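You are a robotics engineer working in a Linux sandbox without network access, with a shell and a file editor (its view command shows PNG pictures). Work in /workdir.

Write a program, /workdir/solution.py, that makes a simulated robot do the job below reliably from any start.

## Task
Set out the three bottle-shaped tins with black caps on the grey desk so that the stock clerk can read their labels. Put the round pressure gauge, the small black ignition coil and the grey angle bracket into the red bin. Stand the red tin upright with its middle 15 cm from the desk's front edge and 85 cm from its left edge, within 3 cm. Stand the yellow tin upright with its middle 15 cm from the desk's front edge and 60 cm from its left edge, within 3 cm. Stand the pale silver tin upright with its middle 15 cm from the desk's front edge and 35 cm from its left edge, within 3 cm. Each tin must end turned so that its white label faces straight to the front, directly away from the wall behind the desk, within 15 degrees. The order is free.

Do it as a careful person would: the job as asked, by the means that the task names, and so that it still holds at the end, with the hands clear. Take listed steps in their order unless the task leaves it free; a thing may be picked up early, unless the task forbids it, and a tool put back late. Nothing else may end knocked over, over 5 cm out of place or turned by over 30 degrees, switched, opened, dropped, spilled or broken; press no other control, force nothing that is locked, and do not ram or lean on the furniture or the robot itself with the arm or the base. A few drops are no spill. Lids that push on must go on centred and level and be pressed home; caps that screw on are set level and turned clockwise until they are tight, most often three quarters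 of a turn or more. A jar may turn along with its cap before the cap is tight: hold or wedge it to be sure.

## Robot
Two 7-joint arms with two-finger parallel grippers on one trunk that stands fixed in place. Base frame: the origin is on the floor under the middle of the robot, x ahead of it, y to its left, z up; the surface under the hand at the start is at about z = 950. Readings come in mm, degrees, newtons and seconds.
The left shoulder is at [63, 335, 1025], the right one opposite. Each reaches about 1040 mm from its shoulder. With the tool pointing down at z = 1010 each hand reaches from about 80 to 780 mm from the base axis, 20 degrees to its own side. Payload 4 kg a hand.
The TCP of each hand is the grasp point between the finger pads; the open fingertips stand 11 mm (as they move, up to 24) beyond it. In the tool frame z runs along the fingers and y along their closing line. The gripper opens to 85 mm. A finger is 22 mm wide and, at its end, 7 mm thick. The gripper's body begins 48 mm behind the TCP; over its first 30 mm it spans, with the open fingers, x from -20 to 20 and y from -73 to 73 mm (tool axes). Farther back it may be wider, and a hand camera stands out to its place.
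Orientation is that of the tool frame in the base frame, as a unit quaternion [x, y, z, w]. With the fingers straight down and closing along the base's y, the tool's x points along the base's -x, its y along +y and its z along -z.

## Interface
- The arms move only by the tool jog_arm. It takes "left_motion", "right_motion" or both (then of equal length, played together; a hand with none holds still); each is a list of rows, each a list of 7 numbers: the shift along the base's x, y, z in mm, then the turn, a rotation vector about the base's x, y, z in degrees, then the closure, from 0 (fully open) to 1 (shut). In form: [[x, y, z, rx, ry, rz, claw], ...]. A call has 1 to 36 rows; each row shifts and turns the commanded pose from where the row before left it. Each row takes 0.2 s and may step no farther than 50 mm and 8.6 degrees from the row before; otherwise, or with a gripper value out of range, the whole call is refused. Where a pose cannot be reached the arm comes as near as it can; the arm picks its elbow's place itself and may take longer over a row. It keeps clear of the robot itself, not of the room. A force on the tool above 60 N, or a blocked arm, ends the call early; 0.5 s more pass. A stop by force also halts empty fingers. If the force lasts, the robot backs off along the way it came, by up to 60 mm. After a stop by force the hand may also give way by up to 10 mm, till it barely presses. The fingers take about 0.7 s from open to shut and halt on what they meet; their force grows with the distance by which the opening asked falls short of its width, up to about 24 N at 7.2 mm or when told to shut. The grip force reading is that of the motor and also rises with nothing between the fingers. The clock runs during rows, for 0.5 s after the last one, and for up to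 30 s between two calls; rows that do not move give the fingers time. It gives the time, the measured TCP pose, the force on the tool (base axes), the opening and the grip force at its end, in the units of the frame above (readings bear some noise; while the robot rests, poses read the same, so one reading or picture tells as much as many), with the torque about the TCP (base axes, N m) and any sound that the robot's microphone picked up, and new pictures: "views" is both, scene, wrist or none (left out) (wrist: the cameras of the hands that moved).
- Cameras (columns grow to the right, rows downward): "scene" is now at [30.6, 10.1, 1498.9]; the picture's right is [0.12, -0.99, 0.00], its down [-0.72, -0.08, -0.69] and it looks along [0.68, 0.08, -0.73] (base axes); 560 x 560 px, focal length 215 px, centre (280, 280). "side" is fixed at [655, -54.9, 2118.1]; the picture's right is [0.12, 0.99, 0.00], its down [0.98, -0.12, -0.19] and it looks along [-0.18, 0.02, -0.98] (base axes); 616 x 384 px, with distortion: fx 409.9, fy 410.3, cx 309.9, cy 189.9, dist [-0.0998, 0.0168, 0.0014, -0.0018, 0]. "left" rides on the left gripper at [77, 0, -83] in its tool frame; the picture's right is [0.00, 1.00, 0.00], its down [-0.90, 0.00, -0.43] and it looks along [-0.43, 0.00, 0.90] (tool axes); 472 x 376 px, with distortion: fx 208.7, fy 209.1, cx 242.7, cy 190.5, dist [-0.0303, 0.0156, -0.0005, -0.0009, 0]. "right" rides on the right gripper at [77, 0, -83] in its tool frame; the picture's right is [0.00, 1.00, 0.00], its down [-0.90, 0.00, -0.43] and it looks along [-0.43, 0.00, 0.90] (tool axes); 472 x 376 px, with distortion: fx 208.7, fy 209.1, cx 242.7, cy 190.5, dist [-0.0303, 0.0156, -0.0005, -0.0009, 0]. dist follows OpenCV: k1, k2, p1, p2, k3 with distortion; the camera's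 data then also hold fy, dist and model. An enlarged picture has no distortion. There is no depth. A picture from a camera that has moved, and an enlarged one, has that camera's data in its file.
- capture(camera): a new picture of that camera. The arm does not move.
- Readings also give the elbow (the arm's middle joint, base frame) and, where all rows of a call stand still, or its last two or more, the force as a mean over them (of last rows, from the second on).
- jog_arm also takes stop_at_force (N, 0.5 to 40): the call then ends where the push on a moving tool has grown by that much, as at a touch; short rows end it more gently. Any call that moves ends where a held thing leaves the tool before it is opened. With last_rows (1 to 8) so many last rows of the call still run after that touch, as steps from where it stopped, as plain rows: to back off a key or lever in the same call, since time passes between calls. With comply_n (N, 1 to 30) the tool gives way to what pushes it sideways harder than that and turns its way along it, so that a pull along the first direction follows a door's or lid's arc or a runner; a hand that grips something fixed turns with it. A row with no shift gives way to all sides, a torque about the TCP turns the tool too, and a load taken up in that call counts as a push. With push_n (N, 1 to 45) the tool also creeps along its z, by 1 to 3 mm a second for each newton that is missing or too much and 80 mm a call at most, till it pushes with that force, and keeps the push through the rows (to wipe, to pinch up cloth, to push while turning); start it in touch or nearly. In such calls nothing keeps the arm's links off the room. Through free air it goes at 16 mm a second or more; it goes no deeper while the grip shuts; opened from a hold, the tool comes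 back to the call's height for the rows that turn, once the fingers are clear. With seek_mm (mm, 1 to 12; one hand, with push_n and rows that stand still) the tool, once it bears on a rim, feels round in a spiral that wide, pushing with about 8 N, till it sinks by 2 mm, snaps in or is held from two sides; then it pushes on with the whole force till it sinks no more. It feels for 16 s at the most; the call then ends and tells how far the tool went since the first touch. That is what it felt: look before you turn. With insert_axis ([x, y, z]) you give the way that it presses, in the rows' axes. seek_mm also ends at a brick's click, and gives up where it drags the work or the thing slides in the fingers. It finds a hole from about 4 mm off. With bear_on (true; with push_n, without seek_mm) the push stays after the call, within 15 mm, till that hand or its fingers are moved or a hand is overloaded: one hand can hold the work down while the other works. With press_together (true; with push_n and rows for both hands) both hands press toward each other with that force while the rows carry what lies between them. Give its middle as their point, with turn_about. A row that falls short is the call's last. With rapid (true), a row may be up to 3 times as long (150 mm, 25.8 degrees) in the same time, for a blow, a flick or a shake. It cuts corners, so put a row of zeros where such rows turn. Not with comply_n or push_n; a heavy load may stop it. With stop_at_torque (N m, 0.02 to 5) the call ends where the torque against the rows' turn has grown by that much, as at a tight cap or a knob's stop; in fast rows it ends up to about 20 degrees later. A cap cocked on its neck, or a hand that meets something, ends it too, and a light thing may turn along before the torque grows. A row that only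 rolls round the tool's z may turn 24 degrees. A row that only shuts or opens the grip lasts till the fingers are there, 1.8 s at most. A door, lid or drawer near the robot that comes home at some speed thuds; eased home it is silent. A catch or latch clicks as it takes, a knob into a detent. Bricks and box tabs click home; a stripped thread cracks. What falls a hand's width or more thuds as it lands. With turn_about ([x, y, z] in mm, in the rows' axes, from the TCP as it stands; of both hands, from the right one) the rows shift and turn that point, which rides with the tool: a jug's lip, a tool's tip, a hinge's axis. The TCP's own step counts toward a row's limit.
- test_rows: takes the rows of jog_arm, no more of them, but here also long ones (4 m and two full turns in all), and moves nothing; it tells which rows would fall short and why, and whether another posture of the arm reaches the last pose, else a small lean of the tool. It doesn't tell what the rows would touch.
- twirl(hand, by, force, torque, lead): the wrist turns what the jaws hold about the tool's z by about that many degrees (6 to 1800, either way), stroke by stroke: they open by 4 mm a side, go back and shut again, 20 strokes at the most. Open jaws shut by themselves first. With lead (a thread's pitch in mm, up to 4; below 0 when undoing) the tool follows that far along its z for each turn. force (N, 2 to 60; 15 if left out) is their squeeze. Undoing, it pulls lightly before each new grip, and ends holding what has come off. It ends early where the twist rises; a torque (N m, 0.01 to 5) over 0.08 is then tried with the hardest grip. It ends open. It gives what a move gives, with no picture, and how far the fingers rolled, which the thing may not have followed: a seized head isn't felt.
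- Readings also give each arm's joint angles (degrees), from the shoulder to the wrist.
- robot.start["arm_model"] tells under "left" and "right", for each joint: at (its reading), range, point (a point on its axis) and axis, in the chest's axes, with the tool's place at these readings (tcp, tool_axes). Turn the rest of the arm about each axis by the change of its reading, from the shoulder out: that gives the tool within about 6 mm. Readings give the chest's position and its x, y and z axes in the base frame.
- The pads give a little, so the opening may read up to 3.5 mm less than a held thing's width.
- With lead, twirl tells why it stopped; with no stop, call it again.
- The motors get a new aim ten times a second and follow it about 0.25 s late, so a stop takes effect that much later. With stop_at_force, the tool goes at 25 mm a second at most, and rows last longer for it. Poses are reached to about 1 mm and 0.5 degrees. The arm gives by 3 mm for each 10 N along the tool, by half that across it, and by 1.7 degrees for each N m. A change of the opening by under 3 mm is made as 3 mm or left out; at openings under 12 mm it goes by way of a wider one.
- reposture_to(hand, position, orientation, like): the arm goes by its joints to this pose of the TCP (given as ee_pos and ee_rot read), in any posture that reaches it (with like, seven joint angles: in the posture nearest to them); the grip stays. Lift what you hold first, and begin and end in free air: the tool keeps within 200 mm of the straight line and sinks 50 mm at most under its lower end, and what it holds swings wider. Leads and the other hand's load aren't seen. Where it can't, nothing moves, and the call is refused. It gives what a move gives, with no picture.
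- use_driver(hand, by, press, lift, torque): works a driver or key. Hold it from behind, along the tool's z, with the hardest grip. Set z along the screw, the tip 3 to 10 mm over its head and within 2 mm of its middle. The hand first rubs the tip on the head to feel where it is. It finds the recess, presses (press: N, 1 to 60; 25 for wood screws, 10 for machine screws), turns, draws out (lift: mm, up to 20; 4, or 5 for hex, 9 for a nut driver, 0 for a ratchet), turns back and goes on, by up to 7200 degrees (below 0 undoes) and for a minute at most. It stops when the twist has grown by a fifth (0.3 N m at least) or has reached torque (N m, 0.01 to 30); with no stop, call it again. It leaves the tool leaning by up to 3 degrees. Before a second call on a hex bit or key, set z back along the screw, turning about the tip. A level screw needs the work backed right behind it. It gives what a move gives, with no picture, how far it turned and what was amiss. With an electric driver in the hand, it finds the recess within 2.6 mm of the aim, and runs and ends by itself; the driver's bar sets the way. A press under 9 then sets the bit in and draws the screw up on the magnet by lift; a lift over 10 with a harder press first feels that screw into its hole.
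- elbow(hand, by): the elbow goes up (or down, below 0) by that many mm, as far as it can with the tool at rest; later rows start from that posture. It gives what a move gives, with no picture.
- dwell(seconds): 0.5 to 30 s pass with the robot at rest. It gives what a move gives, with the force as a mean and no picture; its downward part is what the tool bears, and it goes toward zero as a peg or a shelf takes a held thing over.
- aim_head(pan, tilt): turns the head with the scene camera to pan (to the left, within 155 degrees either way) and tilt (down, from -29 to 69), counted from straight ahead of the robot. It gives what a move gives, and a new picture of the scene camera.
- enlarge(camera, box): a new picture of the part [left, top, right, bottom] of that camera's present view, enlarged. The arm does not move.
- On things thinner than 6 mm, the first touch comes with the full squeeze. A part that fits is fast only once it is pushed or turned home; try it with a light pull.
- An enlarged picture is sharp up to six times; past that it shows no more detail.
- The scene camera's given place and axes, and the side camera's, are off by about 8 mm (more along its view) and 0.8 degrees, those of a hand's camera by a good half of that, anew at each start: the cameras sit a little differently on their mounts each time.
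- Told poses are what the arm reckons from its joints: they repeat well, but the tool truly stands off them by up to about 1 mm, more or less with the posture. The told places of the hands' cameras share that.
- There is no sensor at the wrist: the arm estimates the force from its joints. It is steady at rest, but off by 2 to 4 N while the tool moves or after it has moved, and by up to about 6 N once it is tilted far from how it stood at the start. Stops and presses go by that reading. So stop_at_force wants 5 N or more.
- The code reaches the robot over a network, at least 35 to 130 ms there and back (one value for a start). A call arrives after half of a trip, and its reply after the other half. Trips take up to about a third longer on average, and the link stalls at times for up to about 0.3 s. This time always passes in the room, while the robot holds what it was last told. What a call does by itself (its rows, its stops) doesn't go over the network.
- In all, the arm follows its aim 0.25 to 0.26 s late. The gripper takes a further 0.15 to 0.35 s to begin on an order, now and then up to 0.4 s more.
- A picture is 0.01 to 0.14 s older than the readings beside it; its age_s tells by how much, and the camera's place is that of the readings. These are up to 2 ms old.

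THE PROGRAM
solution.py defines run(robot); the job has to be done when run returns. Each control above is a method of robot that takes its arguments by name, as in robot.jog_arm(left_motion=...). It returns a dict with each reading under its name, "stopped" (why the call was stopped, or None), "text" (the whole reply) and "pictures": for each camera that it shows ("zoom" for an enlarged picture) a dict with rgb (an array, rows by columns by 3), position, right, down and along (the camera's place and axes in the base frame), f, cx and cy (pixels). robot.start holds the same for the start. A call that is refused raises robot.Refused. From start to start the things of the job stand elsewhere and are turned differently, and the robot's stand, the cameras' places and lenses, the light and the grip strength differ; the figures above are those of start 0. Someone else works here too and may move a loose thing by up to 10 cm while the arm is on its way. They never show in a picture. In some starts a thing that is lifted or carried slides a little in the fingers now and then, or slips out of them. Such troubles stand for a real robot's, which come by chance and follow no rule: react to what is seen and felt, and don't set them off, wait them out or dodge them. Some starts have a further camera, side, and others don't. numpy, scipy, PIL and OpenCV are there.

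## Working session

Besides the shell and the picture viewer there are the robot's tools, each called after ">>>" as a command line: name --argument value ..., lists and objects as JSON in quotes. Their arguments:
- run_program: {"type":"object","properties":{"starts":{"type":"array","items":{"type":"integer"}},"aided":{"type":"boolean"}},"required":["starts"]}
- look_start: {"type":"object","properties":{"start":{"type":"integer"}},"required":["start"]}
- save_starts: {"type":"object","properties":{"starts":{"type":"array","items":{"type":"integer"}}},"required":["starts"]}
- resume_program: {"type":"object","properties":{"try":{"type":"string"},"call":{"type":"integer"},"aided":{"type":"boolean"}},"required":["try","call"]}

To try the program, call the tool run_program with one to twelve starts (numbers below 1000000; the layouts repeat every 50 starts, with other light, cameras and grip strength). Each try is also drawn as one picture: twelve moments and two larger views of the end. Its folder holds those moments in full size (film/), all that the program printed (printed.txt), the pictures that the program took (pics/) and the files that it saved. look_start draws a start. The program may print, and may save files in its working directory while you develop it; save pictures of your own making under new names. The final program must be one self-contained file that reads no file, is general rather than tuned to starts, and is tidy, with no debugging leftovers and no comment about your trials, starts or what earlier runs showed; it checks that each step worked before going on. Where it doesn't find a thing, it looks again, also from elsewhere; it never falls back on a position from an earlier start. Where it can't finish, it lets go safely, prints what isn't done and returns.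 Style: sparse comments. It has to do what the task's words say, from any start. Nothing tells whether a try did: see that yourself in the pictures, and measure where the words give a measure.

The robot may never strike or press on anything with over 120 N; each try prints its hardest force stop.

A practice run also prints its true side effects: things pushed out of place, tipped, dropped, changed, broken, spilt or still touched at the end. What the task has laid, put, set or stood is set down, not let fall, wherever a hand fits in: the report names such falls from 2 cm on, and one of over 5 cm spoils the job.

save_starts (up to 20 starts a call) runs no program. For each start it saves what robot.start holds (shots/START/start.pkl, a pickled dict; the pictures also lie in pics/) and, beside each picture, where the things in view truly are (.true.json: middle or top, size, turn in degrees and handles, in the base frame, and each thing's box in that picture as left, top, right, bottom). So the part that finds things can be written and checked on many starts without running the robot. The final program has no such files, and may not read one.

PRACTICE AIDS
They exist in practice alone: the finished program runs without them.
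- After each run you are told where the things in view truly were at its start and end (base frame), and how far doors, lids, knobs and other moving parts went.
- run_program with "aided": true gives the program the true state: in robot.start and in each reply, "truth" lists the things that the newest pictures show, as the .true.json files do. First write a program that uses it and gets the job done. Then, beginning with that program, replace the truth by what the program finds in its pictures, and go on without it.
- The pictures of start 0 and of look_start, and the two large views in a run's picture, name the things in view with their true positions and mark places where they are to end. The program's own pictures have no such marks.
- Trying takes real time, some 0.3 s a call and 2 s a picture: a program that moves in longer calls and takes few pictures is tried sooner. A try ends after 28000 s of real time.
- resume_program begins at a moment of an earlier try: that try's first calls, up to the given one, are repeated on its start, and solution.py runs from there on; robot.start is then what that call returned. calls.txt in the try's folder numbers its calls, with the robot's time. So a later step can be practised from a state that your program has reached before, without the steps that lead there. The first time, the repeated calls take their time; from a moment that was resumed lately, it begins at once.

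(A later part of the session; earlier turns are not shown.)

```bash
cd /workdir && sed -n 1,420p solution.py
```

```text
"""Puts three parts into the red bin and sets out three tins with their labels to the front.

Lengths are in mm and angles in degrees. A thing's pose is (x, y, z of its underside, yaw).
A hand's waypoint is (x, y, z, twist, lean): at twist 0 its camera points away from the
shoulder, and lean swings the fingers outward.
"""
from dataclasses import dataclass
from itertools import product

import cv2
import numpy as np
from scipy.optimize import least_squares
from scipy.spatial import KDTree
from scipy.spatial.transform import Rotation

DESK = 950.0
BIN_FLOOR = DESK + 4
BIN_RIM = DESK + 60
FROM_FRONT = 150.0
FROM_LEFT = {"red tin": 850.0, "yellow tin": 600.0, "silver tin": 350.0}
TINS = tuple(FROM_LEFT)
PARTS = ("gauge", "coil", "bracket")
TIN_RADIUS = 48.0
HOVER = 1200.0
OPEN = 85.0
MAX_TWIST = 160.0
UPPER_ARM, FOREARM, HAND = 420.8, 314.3, 309.5
DESK_CELLS = [np.array([x, y, DESK]) for x in (330, 530, 730) for y in range(-650, 600, 200)]
DOWN = Rotation.from_quat([0, 1, 0, 0])
PRINT_HEIGHT, PRINT_HALF_ANGLE, PRINT_OFF_CENTRE = 69.0, 31.5, -1.8
MOUNT_SPREAD = {"scene": (8, 8, 12, 0.8, 0.8, 0.8),
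                "left": (4, 4, 8, 0.5, 0.5, 0.5), "right": (4, 4, 8, 0.5, 0.5, 0.5)}


# ---------------------------------------------------------------- shapes

def wrap(angle, period=360.0):
    return (angle + period / 2) % period - period / 2


def heading(angle):
    return np.stack([np.cos(np.radians(angle)), np.sin(np.radians(angle))], -1)


def bearing(vector):
    return np.degrees(np.arctan2(vector[..., 1], vector[..., 0]))


def apart(a, b):
    return np.hypot(a[..., 0] - b[..., 0], a[..., 1] - b[..., 1])


def raised(point, z):
    return np.r_[point[:2], z, point[3:]]


def about_z(angle):
    return Rotation.from_euler("z", angle, degrees=True).as_matrix()


def placed(points, pose):
    return points @ about_z(pose[3]).T + pose[:3]


def local(points, pose):
    return (points - pose[:3]) @ about_z(pose[3])


def drum(radius, z0, z1, x=0.0, top=None, sides=32):
    rim = heading(np.arange(sides) * 360 / sides)
    return np.vstack([np.c_[rim * r + (x, 0), np.full(sides, z)]
                      for r, z in ((radius, z0), (top or radius, z1))])


def block(x0, x1, y0, y1, z0, z1):
    return np.array(list(product((x0, x1), (y0, y1), (z0, z1))), float)


def slab_distance(*excess):
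    excess = np.stack(excess)
    return np.sqrt((np.maximum(excess, 0) ** 2).sum(0)) + np.minimum(excess.max(0), 0)


def block_distance(p, x0, x1, y0, y1, z0, z1):
    return slab_distance(*(np.maximum(low - p[..., i], p[..., i] - high)
                           for i, (low, high) in enumerate(((x0, x1), (y0, y1), (z0, z1)))))


def drum_distance(p, radius, height):
    return slab_distance(np.hypot(p[..., 0], p[..., 1]) - radius, p[..., 2] - height)


def tin_distance(p):
    return np.minimum.reduce([drum_distance(p, r, h) for r, h in ((48, 130), (36, 143), (23, 175))])


def bin_distance(p):
    return np.maximum(block_distance(p, -150, 150, -80, 80, -99, 60),
                      -block_distance(p, -145, 145, -75, 75, -999, 999))


def gauge_distance(p):
    return np.minimum(drum_distance(p, 33, 26), block_distance(p, 0, 61, -7, 7, -99, 20))


def coil_distance(p):
    return block_distance(p, -36, 36, -23, 23, -99, 32)


def bracket_distance(p):
    return np.minimum(block_distance(p, -45, 45, -25, 25, -99, 8),
                      block_distance(p, 37, 45, -25, 25, -99, 30))


def paleness(rgb):
    return np.sqrt(rgb[..., 1:].min(-1) / 255)


def redness(rgb):
    return np.clip(2.2 * (rgb[..., 0] - 1.5 * rgb[..., 1:].max(-1)) / (rgb[..., 0] + 25), 0, 1)


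def yellowness(rgb):
    return np.clip(2.5 * (rgb[..., :2].min(-1) - 1.25 * rgb[..., 2]) / (rgb[..., 0] + 25), 0, 1)


def brassiness(rgb):
    return np.clip(1.5 * np.log((rgb[..., 1] + 15) / (rgb[..., 2] + 15)), -0.5, 0.5)


@dataclass
class Kind:
    """layers: pairs of a picture feature and convex pieces with their shades (None: any)."""
    layers: list
    distance: callable
    plane: float
    margin: float
    grain: float
    yaws: np.ndarray
    least: float

    @property
    def body(self):
        return [piece for _, pieces in self.layers for piece, _ in pieces]


def tin_kind(feature):
    pieces = [(drum(44, 0, 5, top=48), 1), (drum(48, 5, 42), 1), (drum(48, 42, 96), None),
              (drum(48, 96, 125), 1), (drum(48, 125, 152, top=21), 1), (drum(22.5, 157, 175), 0)]
    return Kind([(feature, pieces)], tin_distance, 130, 12, 3.0, np.zeros(1), 0.57)


KINDS = {
    "red tin": tin_kind(redness),
    "yellow tin": tin_kind(yellowness),
    "silver tin": tin_kind(paleness),
    "bin": Kind([(redness, [(block(-150, 150, -79, 79, 0, 60), 1)])],
                bin_distance, 45, 20, 5.0, np.arange(0, 180, 7.5), 0.65),
    "gauge": Kind([(paleness, [(drum(32, 0, 25), 0), (drum(31, 25, 25), 0.7), (drum(27, 25, 25), 1)]),
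                   (brassiness, [(block(32, 60, -5, 5, 9, 17), 1), (drum(32, 26, 26), 0)])],
                  gauge_distance, 25, 7, 2.5, np.arange(0, 360, 15.0), 0.65),
    "coil": Kind([(paleness, [(block(-35, 35, -23, -5, 0, 13), -0.1), (block(-34, 34, -22, -6, 14, 14), 0.35),
                              (block(16, 34, 10, 19, 14, 22), -0.2), (block(-16, 16, -10, 22, 2, 29), -0.25),
                              (block(-10, 10, 1.5, 10.5, 32, 32), 1)]),
                  (paleness, [(block(-10, 10, 1.5, 10.5, 32, 32), 1)])],
                 coil_distance, 32, 6, 1.5, np.arange(0, 360, 12.0), 0.63),
    "bracket": Kind([(paleness, [(block(-45, 45, -25, 25, 0, 8), None), (block(-45, 25, -25, 25, 8, 8), 1),
                                 (drum(4, 8, 8), -1), (drum(4, 8, 8, x=-30), -1),
                                 (block(37, 45, -25, 25, 8, 30), None), (block(38, 44, -24, 24, 30, 30), 1)])],
                    bracket_distance, 8, 9, 2.0, np.arange(0, 360, 10.0), 0.72),
}


def fingertip(opening):
    """How far the fingertips stand beyond the TCP."""
    return np.sqrt(57.5 ** 2 - (opening / 2 - 5.5) ** 2) - 33


def hand_pieces(opening):
    """Convex pieces of the hand in the tool frame; the first five show in its own camera."""
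    y, tip = opening / 2, fingertip(opening)

    def loft(*sections):
        return np.array([(x, v, z) for half, y0, y1, z in sections for x in (-half, half) for v in (y0, y1)])

    pad = loft((11, y, y + 7, tip), (11, y, y + 9, tip - 16), (11, y, y + 11, tip - 32))
    link = loft((12, y, y + 11, tip - 32), (17, y - 3, y + 27, tip - 42),
                (20, y - 8, y + 32, tip - 54), (20, 8, y / 2 + 51, -82))
    wrist = drum(45, -90, -260, sides=8)
    return [pad, link, pad * (1, -1, 1), link * (1, -1, 1), block(-36, 36, -36, 36, -82, -62), wrist,
            block(62, 104, -15, 15, -112, -66), block(45, 88, -46, 46, -180, -135),
            block(-63, -38, -19, 19, -118, -66)]


def filled(pieces):
    """The corners of convex pieces with the points halfway between them, thinned out."""
    points = np.vstack([((piece[:, None] + piece[None]) / 2).reshape(-1, 3) for piece in pieces])
    return points[np.unique(np.round(points / 9), axis=0, return_index=True)[1]]


# ---------------------------------------------------------------- pictures

def corrected(eye, axes, error):
    """A camera's place and axes with its mounting error (shift, turn) taken out."""
    return eye + axes @ error[:3], axes @ Rotation.from_rotvec(np.radians(error[3:])).as_matrix()


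def onto_plane(eye, points, z):
    return eye + (points - eye) * (z - eye[2]) / (points[..., 2:] - eye[2])


def fill(image, outline, value):
    hull = cv2.convexHull(np.round(np.clip(outline, -3e4, 3e4) * 16).astype(np.int32))
    cv2.fillConvexPoly(image, hull, float(value), shift=4)


def grid(xs, ys, z):
    return np.stack(np.broadcast_arrays(xs[None, :], ys[:, None], z), -1)


class View:
    def __init__(self, camera, picture, error, cover=()):
        self.camera, self.picture, self.cover = camera, picture, cover
        self.told = (np.asarray(picture["position"], float),
                     np.array([picture[key] for key in ("right", "down", "along")], float).T)
        self.rgb = np.asarray(picture["rgb"], np.float32)
        self.eye, self.axes = corrected(*self.told, error)
        covered = np.zeros(self.rgb.shape[:2], np.float32)
        for piece in cover:
            fill(covered, self.project(piece, lens=False), 1)
        self.seen = 1 - cv2.dilate(covered, np.ones((9, 9)))

    def recalibrated(self, errors):
        return View(self.camera, self.picture, errors[self.camera], self.cover)

    def retraced(self, view, point):
        """Where a point lies at its height that the same picture, calibrated as view, showed there."""
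        return onto_plane(self.eye, self.eye + self.axes @ view.axes.T @ (point - view.eye), point[2])

    def project(self, points, lens=True):
        p = self.picture
        inside = (points - self.eye) @ self.axes
        x, y = (inside[..., i] / np.maximum(inside[..., 2], 1) for i in (0, 1))
        if lens and p.get("dist") is not None:
            k1, k2, p1, p2, k3 = p["dist"]
            r = np.minimum(x * x + y * y, 4)
            gain = 1 + r * (k1 + r * (k2 + r * k3))
            x, y = (x * gain + 2 * p1 * x * y + p2 * (r + 2 * x * x),
                    y * gain + 2 * p2 * x * y + p1 * (r + 2 * y * y))
        return np.stack([p["cx"] + p["f"] * x, p["cy"] + p.get("fy", p["f"]) * y], -1)

    def sample(self, image, points):
        """The image's values at a 2D array of points, and where these are in sight."""
        where = np.clip(self.project(points), -9, 9999).astype(np.float32)
        values, seen = (cv2.remap(layer, where, None, cv2.INTER_LINEAR) for layer in (image, self.seen))
        return values, (seen > 0.99).astype(np.float32)

    def pixel_size(self, point):
        return np.linalg.norm(point - self.eye) / self.picture["f"]


def slide(image, template):
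    return cv2.matchTemplate(image, template, cv2.TM_CCORR)


def likeness(image, seen, shade, weight):
    """Normalised correlation over the pixels in sight, lowered where few of them are."""
    shade = weight * (shade - (shade * weight).sum() / weight.sum())
    image = image - image.mean()
    count = slide(seen, weight) + 1e-3
    total, square = slide(image * seen, weight), slide(image ** 2 * seen, weight)
    shade_total, shade_square = slide(seen, shade), slide(seen, shade ** 2)
    image_spread = np.maximum(square - total ** 2 / count, 0) + count * 0.015 ** 2
    shade_spread = np.maximum(shade_square - shade_total ** 2 / count, 1e-3)
    shared = slide(image * seen, shade) - total * shade_total / count
    in_sight = np.minimum(shade_spread / ((shade ** 2).sum() + 1e-3), count / weight.sum())
    return shared / np.sqrt(image_spread * shade_spread) * np.minimum(in_sight / 0.8, 1) ** 0.7


def slopes(image, blur):
    smooth = cv2.GaussianBlur(image, (0, 0), blur)
    return np.dstack([cv2.Sobel(smooth, cv2.CV_32F, 1 - i, i, scale=blur / 8) for i in (0, 1)])


def edge_likeness(edges, seen, drawn, known):
    """How much of the drawn outline has an edge of the same direction in the picture."""
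    drawn = drawn * known[..., None]
    strength = np.linalg.norm(drawn, axis=-1)
    return slide(edges, drawn) / np.maximum(slide(seen, strength), 0.8 * strength.sum() + 1e-3)


def match(view, kind, pose, radius, yaws, grain, peaks=1):
    """Slides the thing's drawn look over a plan of the picture; gives the best scores and poses."""
    z = pose[2] + kind.plane
    anchor = np.array([pose[0], pose[1], z])

    def flat(points, yaw):
        return onto_plane(view.eye, placed(points, np.r_[pose[:3], yaw]), z)[:, :2]

    spread = np.vstack([flat(np.vstack(kind.body), yaw) for yaw in yaws])
    low, high = spread.min(0) - kind.margin, spread.max(0) + kind.margin
    if (high - low).max() > 700 or view.eye[2] < z + 60:
        return []
    size = np.ceil((high - low) / grain).astype(int) + 1
    steps = int(np.ceil(radius / grain))
    xs, ys = (low[i] + grain * np.arange(-steps, size[i] + steps) for i in (0, 1))
    blur = max(0.4, 0.45 * grain / view.pixel_size(anchor))
    rgb, seen = view.sample(cv2.GaussianBlur(view.rgb, (0, 0), blur), grid(xs, ys, z))
    if seen.sum() < 0.1 * size.prod():
        return []
    images = [feature(rgb).astype(np.float32) for feature, _ in kind.layers]
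    soft = (kind.grain / grain) ** 0.5
    edges = [slopes(image, soft) for image in images]
    edges = [e * (seen / np.sqrt((e ** 2).sum(-1) + 0.01 ** 2))[..., None] for e in edges]
    border = cv2.getStructuringElement(cv2.MORPH_ELLIPSE, (2 * round(kind.margin / grain) + 1,) * 2)
    maps = []
    for yaw in yaws:
        scores = 0
        for image, edge, (_, pieces) in zip(images, edges, kind.layers):
            shade, body, free = np.zeros((3, size[1], size[0]), np.float32)
            for piece, value in pieces:
                outline = (flat(piece, yaw) - low) / grain
                fill(shade, outline, value or 0)
                fill(free, outline, value is None)
                fill(body, outline, 1)
            weight = cv2.dilate(body, border) * (1 - free)
            known = (cv2.GaussianBlur(free, (0, 0), soft) < 0.05).astype(np.float32)
            scores += likeness(image, seen, shade, weight) + edge_likeness(edge, seen, slopes(shade, soft), known)
        maps.append(scores / (2 * len(images)))
    best, turn, found = np.max(maps, 0), np.argmax(maps, 0), []
    for _ in range(peaks):
        _, score, _, cell = cv2.minMaxLoc(best)
        found.append((score, np.r_[pose[:2] + (np.array(cell) - steps) * grain, pose[2], yaws[turn[cell[::-1]]]]))
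        cv2.circle(best, cell, round(30 / grain), 0, -1)
    return found


def settle(view, kind, pose):
    """Sharpens a rough pose."""
    turning = len(kind.yaws) > 1
    for radius, step, grain in ((4, 4, 0.6), (2, 1.5, 0.35), (1, 0.7, 0.35)):
        yaws = pose[3] + step * np.arange(-2, 3) if turning else kind.yaws
        score, pose = (match(view, kind, pose, radius * kind.grain, yaws, grain * kind.grain) or [(0.0, pose)])[0]
    return score, pose


def search(views, kind, centres, radius, slack=0.0):
    """The likely poses within radius of any of the centres, the best first, each with its view."""
    rough = [(*peak, view) for view in views for centre in centres
             for peak in match(view, kind, np.r_[centre[:3], 0], radius, kind.yaws, kind.grain, 3)]
    rough = sorted((r for r in rough if r[0] > 0.3), key=lambda r: -r[0])[:6]
    if rough and np.ptp(kind.yaws) > 180:
        _, pose, view = rough[0]
        half_turned = pose[3] + np.arange(168, 193, 6)
        rough += [(*peak, view) for peak in match(view, kind, pose, 18, half_turned, kind.grain)]
    found = []
    for score, pose, view in sorted(((*settle(v, kind, p), v) for _, p, v in rough), key=lambda r: -r[0]):
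        if score > kind.least - slack and all(apart(pose, other) > 40 for other, _ in found):
            found.append((pose, view))
    return found


def mounting_errors(sightings):
    """Fits each camera's mounting error so that its sightings (view, name, point) of a thing agree."""
    cameras, names = list(MOUNT_SPREAD), sorted({name for _, name, _ in sightings})
    spread = np.concatenate([MOUNT_SPREAD[camera] for camera in cameras])
    rays = [(point - view.eye) @ view.axes for view, _, point in sightings]

    def misfit(x):
        errors = dict(zip(cameras, (x[:len(spread)] * spread).reshape(-1, 6)))
        places = dict(zip(names, x[len(spread):].reshape(-1, 2)))
        terms = [x[:len(spread)]]
        for (view, name, point), ray in zip(sightings, rays):
            eye, axes = corrected(*view.told, errors[view.camera])
            seen_at = onto_plane(eye, eye + axes @ ray, point[2])[:2]
            terms.append((seen_at - places[name]) / (0.3 + 0.003 * np.linalg.norm(ray)))
        return np.concatenate(terms)

    guess = [np.median([point[:2] for _, n, point in sightings if n == name], 0) for name in names]
    x = np.r_[np.zeros(len(spread)), np.ravel(guess)]
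    for loss in ("soft_l1", "cauchy"):
        x = least_squares(misfit, x, loss=loss, f_scale=2.5).x
    return dict(zip(cameras, (x[:len(spread)] * spread).reshape(-1, 6)))


def straight_edge(views, angles, across, along):
    """The first straight edge along across on which the views agree at desk height: (strength, angle, offset)."""
    smooth = [cv2.GaussianBlur(np.log(view.rgb + 10), (0, 0), 0.8) for view in views]
    strengths = []
    for angle in angles:
        points = grid(across, along, DESK) @ about_z(angle).T
        tally = 0
        for view, image in zip(views, smooth):
            colour, seen = view.sample(image, points)
            step = np.linalg.norm(colour[:, 4:] - colour[:, :-4], axis=-1)
            seen = seen[:, 4:] * seen[:, :-4]
            tally += cv2.dilate(np.sum([seen * step ** 2 / (step ** 2 + 0.2 ** 2), seen], 1), np.ones((1, 5)))
        strengths.append(np.convolve(tally[0] / (tally[1] + len(along) / 2), np.bartlett(9) / 4, "same"))
    first = np.argmax(np.max(strengths, 0) >= 0.6 * np.max(strengths))
    nearby = np.array(strengths)[:, first:first + 14]
    turn, shift = np.unravel_index(nearby.argmax(), nearby.shape)
    return nearby.max(), angles[turn], across[2 + first + shift]


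def desk_corner(views, near):
    """The pose of the desk's front left corner, with x toward the wall; near is a point on the desk."""
    strength, yaw, front = straight_edge(views, np.arange(-12, 12.1, 0.75),
                                         np.arange(near[0] - 100, 100, -2.0), np.arange(-700, 800, 10.0))
    if strength < 0.3:
        return None
    strength, yaw, front = straight_edge(views, yaw + np.arange(-0.8, 0.81, 0.1),
                                         front + np.arange(20, -20, -1.0), np.arange(-700, 800, 5.0))
    strength, _, left = straight_edge(views, [yaw + 90], near[1] + np.arange(150, 900, 2.0),
                                      -front - np.arange(10, 220, 4.0))
    if strength < 0.45:
        return None
    return np.r_[about_z(yaw) @ (front, left, DESK), yaw]


def label_direction(view, pose):
```

>>> run_program --starts '[30,31,32,33,34,35,36,37,38,39,40,41]' --aided false

```text
start 30: the program ran to its end; ended at 487 s after 249 calls; force stops 0; side effects: none; picture: runs/025_start30/film.png
truly, at the start (base frame, mm): pressure gauge middle [354.0, -190.0, 963.0], turned -133.0 degrees; parts bin middle [620.0, -382.0, 980.0], turned 0.0 degrees; ignition coil middle [345.0, -375.0, 966.0], turned 178.0 degrees; engine bracket middle [384.0, 76.0, 965.0], turned -134.0 degrees; empty petrol tin middle [597.0, -153.0, 1036.0], turned 146.0 degrees; empty oil tin middle [598.0, -12.0, 1036.0], turned -102.0 degrees; sample tin middle [574.0, 228.0, 1036.0], turned 17.0 degrees; empty oil tin cap middle [598.0, -12.0, 1116.0], turned -102.0 degrees; sample tin cap middle [574.0, 228.0, 1116.0], turned 17.0 degrees; empty petrol tin cap middle [597.0, -153.0, 1116.0], turned 146.0 degrees; end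 cover middle [472.0, -535.0, 962.0], turned -114.0 degrees; pump body middle [808.0, 163.0, 1035.0], turned -97.0 degrees; seal box middle [813.0, -61.0, 980.0], turned -104.0 degrees
truly, at the end (base frame, mm): pressure gauge middle [634.0, -372.0, 967.0], turned 123.0 degrees; parts bin middle [620.0, -382.0, 980.0], turned 0.0 degrees; ignition coil middle [620.0, -294.0, 970.0], turned 90.0 degrees; engine bracket middle [636.0, -464.0, 969.0], turned -149.0 degrees; empty petrol tin middle [451.0, -208.0, 1036.0], turned -89.0 degrees; grey desk top [650.0, -160.0, 950.0], turned -90.0 degrees; empty oil tin middle [450.0, 42.0, 1036.0], turned -88.0 degrees; sample tin middle [454.0, 294.0, 1036.0], turned -94.0 degrees; sample tin cap middle [454.0, 294.0, 1116.0], turned -94.0 degrees; end cover middle [472.0, -535.0, 962.0], turned -114.0 degrees; empty petrol tin cap middle [451.0, -208.0, 1116.0], turned -89.0 degrees; seal box middle [401.0, -697.0, 980.0], turned -71.0 degrees; pliers middle [607.0, -729.0, 958.0], turned -91.0 degrees; rucksack middle [753.0, 496.0, 1169.0], turned -80.0 degrees
the coil could not be set down there
All done.

start 31: the program ran to its end; ended at 490 s after 251 calls; force stops 0; side effects: none; picture: runs/025_start31/film.png
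truly, at the start (base frame, mm): pressure gauge middle [430.0, -196.0, 963.0], turned -144.0 degrees; parts bin middle [619.0, -354.0, 980.0], turned -91.0 degrees; ignition coil middle [405.0, -369.0, 966.0], turned 110.0 degrees; engine bracket middle [487.0, 122.0, 965.0], turned -109.0 degrees; empty petrol tin middle [670.0, -130.0, 1036.0], turned 7.0 degrees; grey desk top [650.0, -110.0, 950.0], turned -90.0 degrees; empty oil tin middle [623.0, 36.0, 1036.0], turned -139.0 degrees; sample tin middle [622.0, 283.0, 1036.0], turned -5.0 degrees; empty oil tin cap middle [623.0, 36.0, 1116.0], turned -139.0 degrees; empty petrol tin cap middle [670.0, -130.0, 1116.0], turned 7.0 degrees; sample tin cap middle [622.0, 283.0, 1116.0], turned -5.0 degrees; end cover middle [544.0, -533.0, 962.0], turned -114.0 degrees
truly, at the end (base frame, mm): pressure gauge middle [631.0, -344.0, 967.0], turned -150.0 degrees; parts bin middle [619.0, -354.0, 980.0], turned -91.0 degrees; ignition coil middle [718.0, -354.0, 970.0], turned 29.0 degrees; engine bracket middle [554.0, -325.0, 969.0], turned -92.0 degrees; empty petrol tin middle [451.0, -156.0, 1036.0], turned -90.0 degrees; grey desk top [650.0, -110.0, 950.0], turned -90.0 degrees; empty oil tin middle [451.0, 97.0, 1036.0], turned -89.0 degrees; sample tin middle [452.0, 346.0, 1036.0], turned -93.0 degrees; sample tin cap middle [452.0, 346.0, 1116.0], turned -93.0 degrees; end cover middle [544.0, -533.0, 962.0], turned -114.0 degrees; seal box middle [472.0, -695.0, 980.0], turned -71.0 degrees; empty petrol tin cap middle [451.0, -156.0, 1116.0], turned -90.0 degrees; empty oil tin cap middle [451.0, 97.0, 1116.0], turned -89.0 degrees
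the bracket lies elsewhere now
All done.

start 32: the program ran to its end; ended at 555 s after 278 calls; force stops 0; side effects: none; picture: runs/025_start32/film.png
truly, at the start (base frame, mm): pressure gauge middle [488.0, -127.0, 963.0], turned 72.0 degrees; parts bin middle [670.0, -343.0, 980.0], turned 0.0 degrees; ignition coil middle [384.0, -329.0, 966.0], turned -72.0 degrees; engine bracket middle [493.0, 49.0, 965.0], turned 45.0 degrees; empty petrol tin middle [680.0, -28.0, 1036.0], turned 39.0 degrees; grey desk top [700.0, -110.0, 950.0], turned -90.0 degrees; empty oil tin middle [661.0, 138.0, 1036.0], turned 163.0 degrees; sample tin middle [630.0, 297.0, 1036.0], turned -150.0 degrees; empty oil tin cap middle [661.0, 138.0, 1116.0], turned 163.0 degrees; sample tin cap middle [630.0, 297.0, 1116.0], turned -150.0 degrees; empty petrol tin cap middle [680.0, -28.0, 1116.0], turned 39.0 degrees; end cover middle [522.0, -496.0, 962.0], turned -114.0 degrees
truly, at the end (base frame, mm): pressure gauge middle [663.0, -343.0, 967.0], turned -61.0 degrees; parts bin middle [670.0, -343.0, 980.0], turned 0.0 degrees; ignition coil middle [673.0, -246.0, 970.0], turned -90.0 degrees; engine bracket middle [672.0, -426.0, 969.0], turned -90.0 degrees; empty petrol tin middle [496.0, -156.0, 1036.0], turned -91.0 degrees; grey desk top [700.0, -110.0, 950.0], turned -90.0 degrees; empty oil tin middle [499.0, 98.0, 1036.0], turned -95.0 degrees; sample tin middle [498.0, 348.0, 1036.0], turned -93.0 degrees; sample tin cap middle [498.0, 348.0, 1116.0], turned -93.0 degrees; end cover middle [522.0, -496.0, 962.0], turned -114.0 degrees; seal box middle [451.0, -658.0, 980.0], turned -71.0 degrees; empty petrol tin cap middle [496.0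, -156.0, 1116.0], turned -91.0 degrees; empty oil tin cap middle [499.0, 98.0, 1116.0], turned -95.0 degrees
the bracket lies elsewhere now
All done.

start 33: the program ran to its end; ended at 506 s after 262 calls; force stops 0; side effects: none; picture: runs/025_start33/film.png
truly, at the start (base frame, mm): pressure gauge middle [418.0, -216.0, 963.0], turned -48.0 degrees; parts bin middle [595.0, -304.0, 980.0], turned -178.0 degrees; ignition coil middle [284.0, -523.0, 966.0], turned 139.0 degrees; engine bracket middle [427.0, 44.0, 965.0], turned 31.0 degrees; empty petrol tin middle [592.0, -71.0, 1036.0], turned -12.0 degrees; grey desk top [600.0, -110.0, 950.0], turned -90.0 degrees; empty oil tin middle [563.0, 94.0, 1036.0], turned -160.0 degrees; sample tin middle [573.0, 293.0, 1036.0], turned -103.0 degrees; empty oil tin cap middle [563.0, 94.0, 1116.0], turned -160.0 degrees; empty petrol tin cap middle [592.0, -71.0, 1116.0], turned -12.0 degrees; sample tin cap middle [573.0, 293.0, 1116.0], turned -103.0 degrees; end cover middle [422.0, -483.0, 962.0], turned -114.0 degrees; silencer middle [785.0, -180.0, 977.0], turned -83.0 degrees; seal box middle [763.0, -9.0, 980.0], turned -104.0 degrees; seal box middle [771.0, -383.0, 980.0], turned -93.0 degrees; pump body middle [758.0, 215.0, 1035.0], turned -97.0 degrees
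truly, at the end (base frame, mm): pressure gauge middle [610.0, -333.0, 967.0], turned 63.0 degrees; parts bin middle [595.0, -310.0, 980.0], turned -177.0 degrees; ignition coil middle [603.0, -228.0, 970.0], turned 93.0 degrees; engine bracket middle [594.0, -412.0, 969.0], turned 33.0 degrees; empty petrol tin middle [399.0, -150.0, 1036.0], turned -90.0 degrees; grey desk top [600.0, -110.0, 950.0], turned -90.0 degrees; empty oil tin middle [403.0, 100.0, 1036.0], turned -94.0 degrees; sample tin middle [403.0, 349.0, 1036.0], turned -90.0 degrees; sample tin cap middle [403.0, 349.0, 1116.0], turned -90.0 degrees; end cover middle [422.0, -483.0, 962.0], turned -114.0 degrees; seal box middle [351.0, -645.0, 980.0], turned -71.0 degrees; empty petrol tin cap middle [399.0, -150.0, 1116.0], turned -90.0 degrees; pliers middle [557.0, -677.0, 958.0], turned -91.0 degrees; empty oil tin cap middle [403.0, 100.0, 1116.0], turned -94.0 degrees; rucksack middle [703.0, 548.0, 1169.0], turned -80.0 degrees
All done.

start 34: the program ran to its end; ended at 673 s after 370 calls; force stops 0; side effects: none; picture: runs/025_start34/film.png
truly, at the start (base frame, mm): pressure gauge middle [387.0, -308.0, 963.0], turned -92.0 degrees; parts bin middle [670.0, -281.0, 980.0], turned 0.0 degrees; ignition coil middle [529.0, -295.0, 966.0], turned 118.0 degrees; engine bracket middle [387.0, 2.0, 965.0], turned 24.0 degrees; empty petrol tin middle [613.0, 39.0, 1036.0], turned -39.0 degrees; grey desk top [700.0, -60.0, 950.0], turned -90.0 degrees; empty oil tin middle [650.0, 179.0, 1036.0], turned -10.0 degrees; sample tin middle [659.0, 326.0, 1036.0], turned 100.0 degrees; empty petrol tin cap middle [613.0, 39.0, 1116.0], turned -39.0 degrees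; end cover middle [522.0, -434.0, 962.0], turned -114.0 degrees; empty oil tin cap middle [650.0, 179.0, 1116.0], turned -10.0 degrees; sample tin cap middle [659.0, 326.0, 1116.0], turned 100.0 degrees; seal box middle [451.0, -596.0, 980.0], turned -71.0 degrees
truly, at the end (base frame, mm): pressure gauge middle [656.0, -284.0, 967.0], turned -59.0 degrees; parts bin middle [662.0, -287.0, 980.0], turned 1.0 degrees; ignition coil middle [536.0, -290.0, 966.0], turned 118.0 degrees; engine bracket middle [652.0, -368.0, 969.0], turned 30.0 degrees; empty petrol tin middle [500.0, -102.0, 1036.0], turned -89.0 degrees; grey desk top [700.0, -60.0, 950.0], turned -90.0 degrees; empty oil tin middle [501.0, 149.0, 1036.0], turned -94.0 degrees; sample tin middle [501.0, 398.0, 1036.0], turned -89.0 degrees; sample tin cap middle [501.0, 398.0, 1116.0], turned -89.0 degrees; empty petrol tin cap middle [500.0, -102.0, 1116.0], turned -89.0 degrees; end cover middle [522.0, -434.0, 962.0], turned -114.0 degrees; seal box middle [871.0, -333.0, 980.0], turned -93.0 degrees; silencer middle [885.0, -131.0, 977.0], turned -83.0 degrees; empty oil tin cap middle [501.0, 149.0, 1116.0], turned -94.0 degrees; pliers middle [657.0, -628.0, 958.0], turned -91.0 degrees; pump body middle [881.0, -561.0, 1035.0], turned -97.0 degrees
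the fingers missed the coil
the fingers met something over the coil
the fingers met something over the coil
there is no room for the fingers at the coil
the fingers met something over the coil
the fingers met something over the coil
there is no room for the fingers at the coil
the fingers met something over the coil
the fingers met something over the coil
the bracket slipped out of the fingers
the red tin slipped out of the fingers
the yellow tin slipped out of the fingers
the silver tin slipped out of the fingers
'coil'
Not done: coil, bracket, red tin, yellow tin, silver tin

start 35: the program ran to its end; ended at 414 s after 214 calls; force stops 0; side effects: none; picture: runs/025_start35/film.png
truly, at the start (base frame, mm): pressure gauge middle [288.0, -287.0, 963.0], turned 175.0 degrees; parts bin middle [615.0, -362.0, 980.0], turned 9.0 degrees; ignition coil middle [415.0, -259.0, 966.0], turned -71.0 degrees; engine bracket middle [379.0, 6.0, 965.0], turned 136.0 degrees; empty petrol tin middle [510.0, -102.0, 1036.0], turned 60.0 degrees; grey desk top [600.0, -160.0, 950.0], turned -90.0 degrees; empty oil tin middle [493.0, 86.0, 1036.0], turned -93.0 degrees; sample tin middle [504.0, 245.0, 1036.0], turned 76.0 degrees; empty oil tin cap middle [493.0, 86.0, 1116.0], turned -93.0 degrees; empty petrol tin cap middle [510.0, -102.0, 1116.0], turned 60.0 degrees; sample tin cap middle [504.0, 245.0, 1116.0], turned 76.0 degrees; pump body middle [758.0, 171.0, 1035.0], turned -97.0 degrees; seal box middle [763.0, -53.0, 980.0], turned -104.0 degrees; end cover middle [422.0, -527.0, 962.0], turned -114.0 degrees
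truly, at the end (base frame, mm): pressure gauge middle [628.0, -346.0, 967.0], turned 129.0 degrees; parts bin middle [615.0, -362.0, 980.0], turned 9.0 degrees; ignition coil middle [602.0, -272.0, 970.0], turned -81.0 degrees; engine bracket middle [641.0, -440.0, 969.0], turned 159.0 degrees; empty petrol tin middle [402.0, -204.0, 1036.0], turned -88.0 degrees; grey desk top [600.0, -160.0, 950.0], turned -90.0 degrees; empty oil tin middle [397.0, 47.0, 1036.0], turned -90.0 degrees; sample tin middle [399.0, 296.0, 1036.0], turned -89.0 degrees; sample tin cap middle [399.0, 296.0, 1116.0], turned -89.0 degrees; end cover middle [422.0, -527.0, 962.0], turned -114.0 degrees; empty petrol tin cap middle [402.0, -204.0, 1116.0], turned -88.0 degrees; seal box middle [351.0, -689.0, 980.0], turned -71.0 degrees; rucksack middle [703.0, 504.0, 1169.0], turned -80.0 degrees; pliers middle [557.0, -721.0, 958.0], turned -91.0 degrees; empty oil tin cap middle [397.0, 47.0, 1116.0], turned -90.0 degrees
All done.

start 36: the program ran to its end; ended at 466 s after 245 calls; force stops 0; side effects: none; picture: runs/025_start36/film.png
truly, at the start (base frame, mm): pressure gauge middle [371.0, -272.0, 963.0], turned 159.0 degrees; parts bin middle [561.0, -380.0, 980.0], turned 0.0 degrees; ignition coil middle [344.0, -404.0, 966.0], turned -101.0 degrees; engine bracket middle [344.0, -111.0, 965.0], turned -95.0 degrees; empty petrol tin middle [542.0, -142.0, 1036.0], turned -115.0 degrees; grey desk top [650.0, -110.0, 950.0], turned -90.0 degrees; empty oil tin middle [551.0, 50.0, 1036.0], turned 134.0 degrees; sample tin middle [558.0, 238.0, 1036.0], turned 9.0 degrees; empty oil tin cap middle [551.0, 50.0, 1116.0], turned 134.0 degrees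; empty petrol tin cap middle [542.0, -142.0, 1116.0], turned -114.0 degrees; sample tin cap middle [558.0, 238.0, 1116.0], turned 9.0 degrees; end cover middle [413.0, -533.0, 962.0], turned -114.0 degrees; pump body middle [749.0, 165.0, 1035.0], turned -97.0 degrees; seal box middle [753.0, -59.0, 980.0], turned -104.0 degrees
truly, at the end (base frame, mm): pressure gauge middle [552.0, -373.0, 967.0], turned -119.0 degrees; parts bin middle [561.0, -380.0, 980.0], turned 0.0 degrees; ignition coil middle [566.0, -289.0, 970.0], turned -90.0 degrees; engine bracket middle [586.0, -468.0, 969.0], turned 180.0 degrees; empty petrol tin middle [451.0, -154.0, 1036.0], turned -91.0 degrees; grey desk top [650.0, -110.0, 950.0], turned -90.0 degrees; empty oil tin middle [450.0, 98.0, 1036.0], turned -92.0 degrees; sample tin middle [453.0, 349.0, 1036.0], turned -94.0 degrees; sample tin cap middle [453.0, 349.0, 1116.0], turned -94.0 degrees; end cover middle [413.0, -533.0, 962.0], turned -114.0 degrees; seal box middle [342.0, -695.0, 980.0], turned -71.0 degrees; empty petrol tin cap middle [451.0, -154.0, 1116.0], turned -91.0 degrees; rucksack middle [694.0, 498.0, 1169.0], turned -80.0 degrees; empty oil tin cap middle [450.0, 98.0, 1116.0], turned -92.0 degrees; pliers middle [548.0, -727.0, 958.0], turned -91.0 degrees
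the yellow tin slipped out of the fingers
the silver tin slipped out of the fingers
All done.

start 37: the program ran to its end; ended at 512 s after 261 calls; force stops 0; side effects: none; picture: runs/025_start37/film.png
truly, at the start (base frame, mm): pressure gauge middle [442.0, -154.0, 963.0], turned 125.0 degrees; parts bin middle [611.0, -330.0, 980.0], turned 0.0 degrees; ignition coil middle [419.0, -305.0, 966.0], turned -126.0 degrees; engine bracket middle [425.0, 28.0, 965.0], turned 13.0 degrees; empty petrol tin middle [626.0, -52.0, 1036.0], turned 107.0 degrees; grey desk top [700.0, -60.0, 950.0], turned -90.0 degrees; empty oil tin middle [609.0, 162.0, 1036.0], turned 69.0 degrees; sample tin middle [571.0, 310.0, 1036.0], turned -150.0 degrees; empty oil tin cap middle [609.0, 162.0, 1116.0], turned 69.0 degrees; sample tin cap middle [571.0, 310.0, 1116.0], turned -150.0 degrees; empty petrol tin cap middle [626.0, -52.0, 1116.0], turned 107.0 degrees; end cover middle [463.0, -483.0, 962.0], turned -114.0 degrees
truly, at the end (base frame, mm): pressure gauge middle [601.0, -333.0, 967.0], turned -57.0 degrees; parts bin middle [611.0, -330.0, 980.0], turned 0.0 degrees; ignition coil middle [614.0, -240.0, 970.0], turned -90.0 degrees; engine bracket middle [624.0, -400.0, 969.0], turned -150.0 degrees; empty petrol tin middle [499.0, -102.0, 1036.0], turned -86.0 degrees; grey desk top [700.0, -60.0, 950.0], turned -90.0 degrees; empty oil tin middle [502.0, 150.0, 1036.0], turned -89.0 degrees; sample tin middle [500.0, 399.0, 1036.0], turned -94.0 degrees; sample tin cap middle [500.0, 399.0, 1116.0], turned -94.0 degrees; end cover middle [463.0, -483.0, 962.0], turned -114.0 degrees; seal box middle [392.0, -645.0, 980.0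], turned -71.0 degrees; empty oil tin cap middle [502.0, 150.0, 1116.0], turned -89.0 degrees; pliers middle [598.0, -677.0, 958.0], turned -91.0 degrees; empty petrol tin cap middle [499.0, -102.0, 1116.0], turned -86.0 degrees; rucksack middle [744.0, 548.0, 1169.0], turned -80.0 degrees
All done.

start 38: the program ran to its end; ended at 446 s after 236 calls; force stops 0; side effects: none; picture: runs/025_start38/film.png
truly, at the start (base frame, mm): pressure gauge middle [399.0, -240.0, 963.0], turned 175.0 degrees; parts bin middle [610.0, -330.0, 980.0], turned 0.0 degrees; ignition coil middle [437.0, -356.0, 966.0], turned -158.0 degrees; engine bracket middle [451.0, 9.0, 965.0], turned 99.0 degrees; empty petrol tin middle [603.0, -106.0, 1036.0], turned -91.0 degrees; grey desk top [700.0, -60.0, 950.0], turned -90.0 degrees; empty oil tin middle [588.0, 80.0, 1036.0], turned 175.0 degrees; sample tin middle [594.0, 282.0, 1036.0], turned 175.0 degrees; empty oil tin cap middle [588.0, 80.0, 1116.0], turned 175.0 degrees; empty petrol tin cap middle [603.0, -106.0, 1116.0], turned -91.0 degrees; sample tin cap middle [594.0, 282.0, 1116.0], turned 175.0 degrees; end cover middle [462.0, -483.0, 962.0], turned -114.0 degrees
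truly, at the end (base frame, mm): pressure gauge middle [626.0, -325.0, 967.0], turned 122.0 degrees; parts bin middle [610.0, -330.0, 980.0], turned 0.0 degrees; ignition coil middle [613.0, -241.0, 970.0], turned 90.0 degrees; engine bracket middle [590.0, -420.0, 969.0], turned 0.0 degrees; empty petrol tin middle [501.0, -105.0, 1036.0], turned -87.0 degrees; grey desk top [700.0, -60.0, 950.0], turned -90.0 degrees; empty oil tin middle [500.0, 148.0, 1036.0], turned -94.0 degrees; sample tin middle [502.0, 396.0, 1036.0], turned -93.0 degrees; sample tin cap middle [502.0, 396.0, 1116.0], turned -93.0 degrees; end cover middle [462.0, -483.0, 962.0], turned -114.0 degrees; seal box middle [390.0, -645.0, 980.0], turned -71.0 degrees; empty oil tin cap middle [500.0, 148.0, 1116.0], turned -94.0 degrees; pliers middle [597.0, -677.0, 958.0], turned -91.0 degrees; empty petrol tin cap middle [501.0, -105.0, 1116.0], turned -87.0 degrees; rucksack middle [743.0, 548.0, 1169.0], turned -80.0 degrees
the fingers missed the gauge
the gauge lies elsewhere now
All done.

start 39: the program ran to its end; ended at 507 s after 261 calls; force stops 0; side effects: none; picture: runs/025_start39/film.png
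truly, at the start (base frame, mm): pressure gauge middle [446.0, -365.0, 963.0], turned -52.0 degrees; parts bin middle [652.0, -380.0, 980.0], turned 0.0 degrees; ignition coil middle [353.0, -249.0, 966.0], turned 96.0 degrees; engine bracket middle [397.0, 66.0, 965.0], turned 38.0 degrees; empty petrol tin middle [681.0, -68.0, 1036.0], turned 40.0 degrees; grey desk top [650.0, -110.0, 950.0], turned -90.0 degrees; empty oil tin middle [632.0, 80.0, 1036.0], turned -10.0 degrees; sample tin middle [658.0, 218.0, 1036.0], turned 101.0 degrees; empty oil tin cap middle [632.0, 80.0, 1116.0], turned -10.0 degrees; sample tin cap middle [658.0, 218.0, 1116.0], turned 101.0 degrees; empty petrol tin cap middle [681.0, -68.0, 1116.0], turned 40.0 degrees; end cover middle [504.0, -533.0, 962.0], turned -114.0 degrees
truly, at the end (base frame, mm): pressure gauge middle [664.0, -377.0, 967.0], turned 60.0 degrees; parts bin middle [652.0, -380.0, 980.0], turned 0.0 degrees; ignition coil middle [652.0, -287.0, 970.0], turned 88.0 degrees; engine bracket middle [630.0, -468.0, 969.0], turned 0.0 degrees; empty petrol tin middle [448.0, -157.0, 1036.0], turned -90.0 degrees; grey desk top [650.0, -110.0, 950.0], turned -90.0 degrees; empty oil tin middle [450.0, 96.0, 1036.0], turned -94.0 degrees; sample tin middle [451.0, 345.0, 1036.0], turned -90.0 degrees; sample tin cap middle [451.0, 345.0, 1116.0], turned -90.0 degrees; end cover middle [504.0, -533.0, 962.0], turned -114.0 degrees; seal box middle [432.0, -695.0, 980.0], turned -71.0 degrees; empty petrol tin cap middle [448.0, -157.0, 1116.0], turned -90.0 degrees; empty oil tin cap middle [450.0, 96.0, 1116.0], turned -94.0 degrees
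the gauge lies elsewhere now
All done.

start 40: the program ran to its end; ended at 376 s after 190 calls; force stops 0; side effects: none; picture: runs/025_start40/film.png
truly, at the start (base frame, mm): pressure gauge middle [295.0, -297.0, 963.0], turned 156.0 degrees; parts bin middle [570.0, -344.0, 980.0], turned 0.0 degrees; ignition coil middle [359.0, -124.0, 966.0], turned 9.0 degrees; engine bracket middle [290.0, 108.0, 965.0], turned -27.0 degrees; empty petrol tin middle [562.0, -110.0, 1036.0], turned -75.0 degrees; empty oil tin middle [515.0, 91.0, 1036.0], turned -93.0 degrees; sample tin middle [556.0, 295.0, 1036.0], turned -11.0 degrees; empty oil tin cap middle [515.0, 91.0, 1116.0], turned -93.0 degrees; empty petrol tin cap middle [562.0, -110.0, 1116.0], turned -75.0 degrees; sample tin cap middle [556.0, 295.0, 1116.0], turned -11.0 degrees; end cover middle [422.0, -497.0, 962.0], turned -114.0 degrees; pump body middle [758.0, 201.0, 1035.0], turned -97.0 degrees
truly, at the end (base frame, mm): pressure gauge middle [582.0, -340.0, 967.0], turned 121.0 degrees; parts bin middle [570.0, -344.0, 980.0], turned 0.0 degrees; ignition coil middle [572.0, -256.0, 970.0], turned -90.0 degrees; engine bracket middle [559.0, -423.0, 969.0], turned -30.0 degrees; empty petrol tin middle [400.0, -154.0, 1036.0], turned -91.0 degrees; grey desk top [600.0, -110.0, 950.0], turned -90.0 degrees; empty oil tin middle [400.0, 96.0, 1036.0], turned -90.0 degrees; sample tin middle [404.0, 347.0, 1036.0], turned -94.0 degrees; sample tin cap middle [404.0, 347.0, 1116.0], turned -94.0 degrees; end cover middle [422.0, -497.0, 962.0], turned -114.0 degrees; seal box middle [351.0, -658.0, 980.0], turned -71.0 degrees; empty petrol tin cap middle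 [400.0, -154.0, 1116.0], turned -91.0 degrees; empty oil tin cap middle [400.0, 96.0, 1116.0], turned -90.0 degrees; pliers middle [557.0, -691.0, 958.0], turned -91.0 degrees; rucksack middle [703.0, 534.0, 1169.0], turned -80.0 degrees
the gauge lies elsewhere now
All done.

start 41: the program ran to its end; ended at 450 s after 228 calls; force stops 0; side effects: none; picture: runs/025_start41/film.png
truly, at the start (base frame, mm): pressure gauge middle [346.0, -271.0, 963.0], turned -171.0 degrees; parts bin middle [517.0, -380.0, 980.0], turned 0.0 degrees; ignition coil middle [361.0, -408.0, 966.0], turned -89.0 degrees; engine bracket middle [344.0, -73.0, 965.0], turned 112.0 degrees; empty petrol tin middle [481.0, -96.0, 1036.0], turned 69.0 degrees; grey desk top [600.0, -110.0, 950.0], turned -90.0 degrees; empty oil tin middle [504.0, 116.0, 1036.0], turned 44.0 degrees; sample tin middle [525.0, 261.0, 1036.0], turned 99.0 degrees; empty oil tin cap middle [504.0, 116.0, 1116.0], turned 44.0 degrees; empty petrol tin cap middle [481.0, -96.0, 1116.0], turned 69.0 degrees; sample tin cap middle [525.0, 261.0, 1116.0], turned 99.0 degrees; end cover middle [369.0, -533.0, 962.0], turned -114.0 degrees; pump body middle [705.0, 165.0, 1035.0], turned -97.0 degrees; seal box middle [710.0, -59.0, 980.0], turned -104.0 degrees; seal box middle [298.0, -695.0, 980.0], turned -71.0 degrees; seal box middle [718.0, -432.0, 980.0], turned -93.0 degrees
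truly, at the end (base frame, mm): pressure gauge middle [530.0, -375.0, 967.0], turned 104.0 degrees; parts bin middle [517.0, -380.0, 980.0], turned 0.0 degrees; ignition coil middle [520.0, -287.0, 970.0], turned -91.0 degrees; engine bracket middle [531.0, -470.0, 969.0], turned 150.0 degrees; empty petrol tin middle [400.0, -148.0, 1036.0], turned -89.0 degrees; grey desk top [600.0, -110.0, 950.0], turned -90.0 degrees; empty oil tin middle [402.0, 101.0, 1036.0], turned -88.0 degrees; sample tin middle [401.0, 352.0, 1036.0], turned -89.0 degrees; sample tin cap middle [401.0, 352.0, 1116.0], turned -89.0 degrees; end cover middle [369.0, -533.0, 962.0], turned -114.0 degrees; seal box middle [298.0, -695.0, 980.0], turned -71.0 degrees; empty petrol tin cap middle [400.0, -148.0, 1116.0], turned -89.0 degrees; rucksack middle [650.0, 498.0, 1169.0], turned -80.0 degrees; empty oil tin cap middle [402.0, 101.0, 1116.0], turned -88.0 degrees; pliers middle [504.0, -727.0, 958.0], turned -91.0 degrees; seal box middle [718.0, -432.0, 980.0], turned -93.0 degrees
All done.
```

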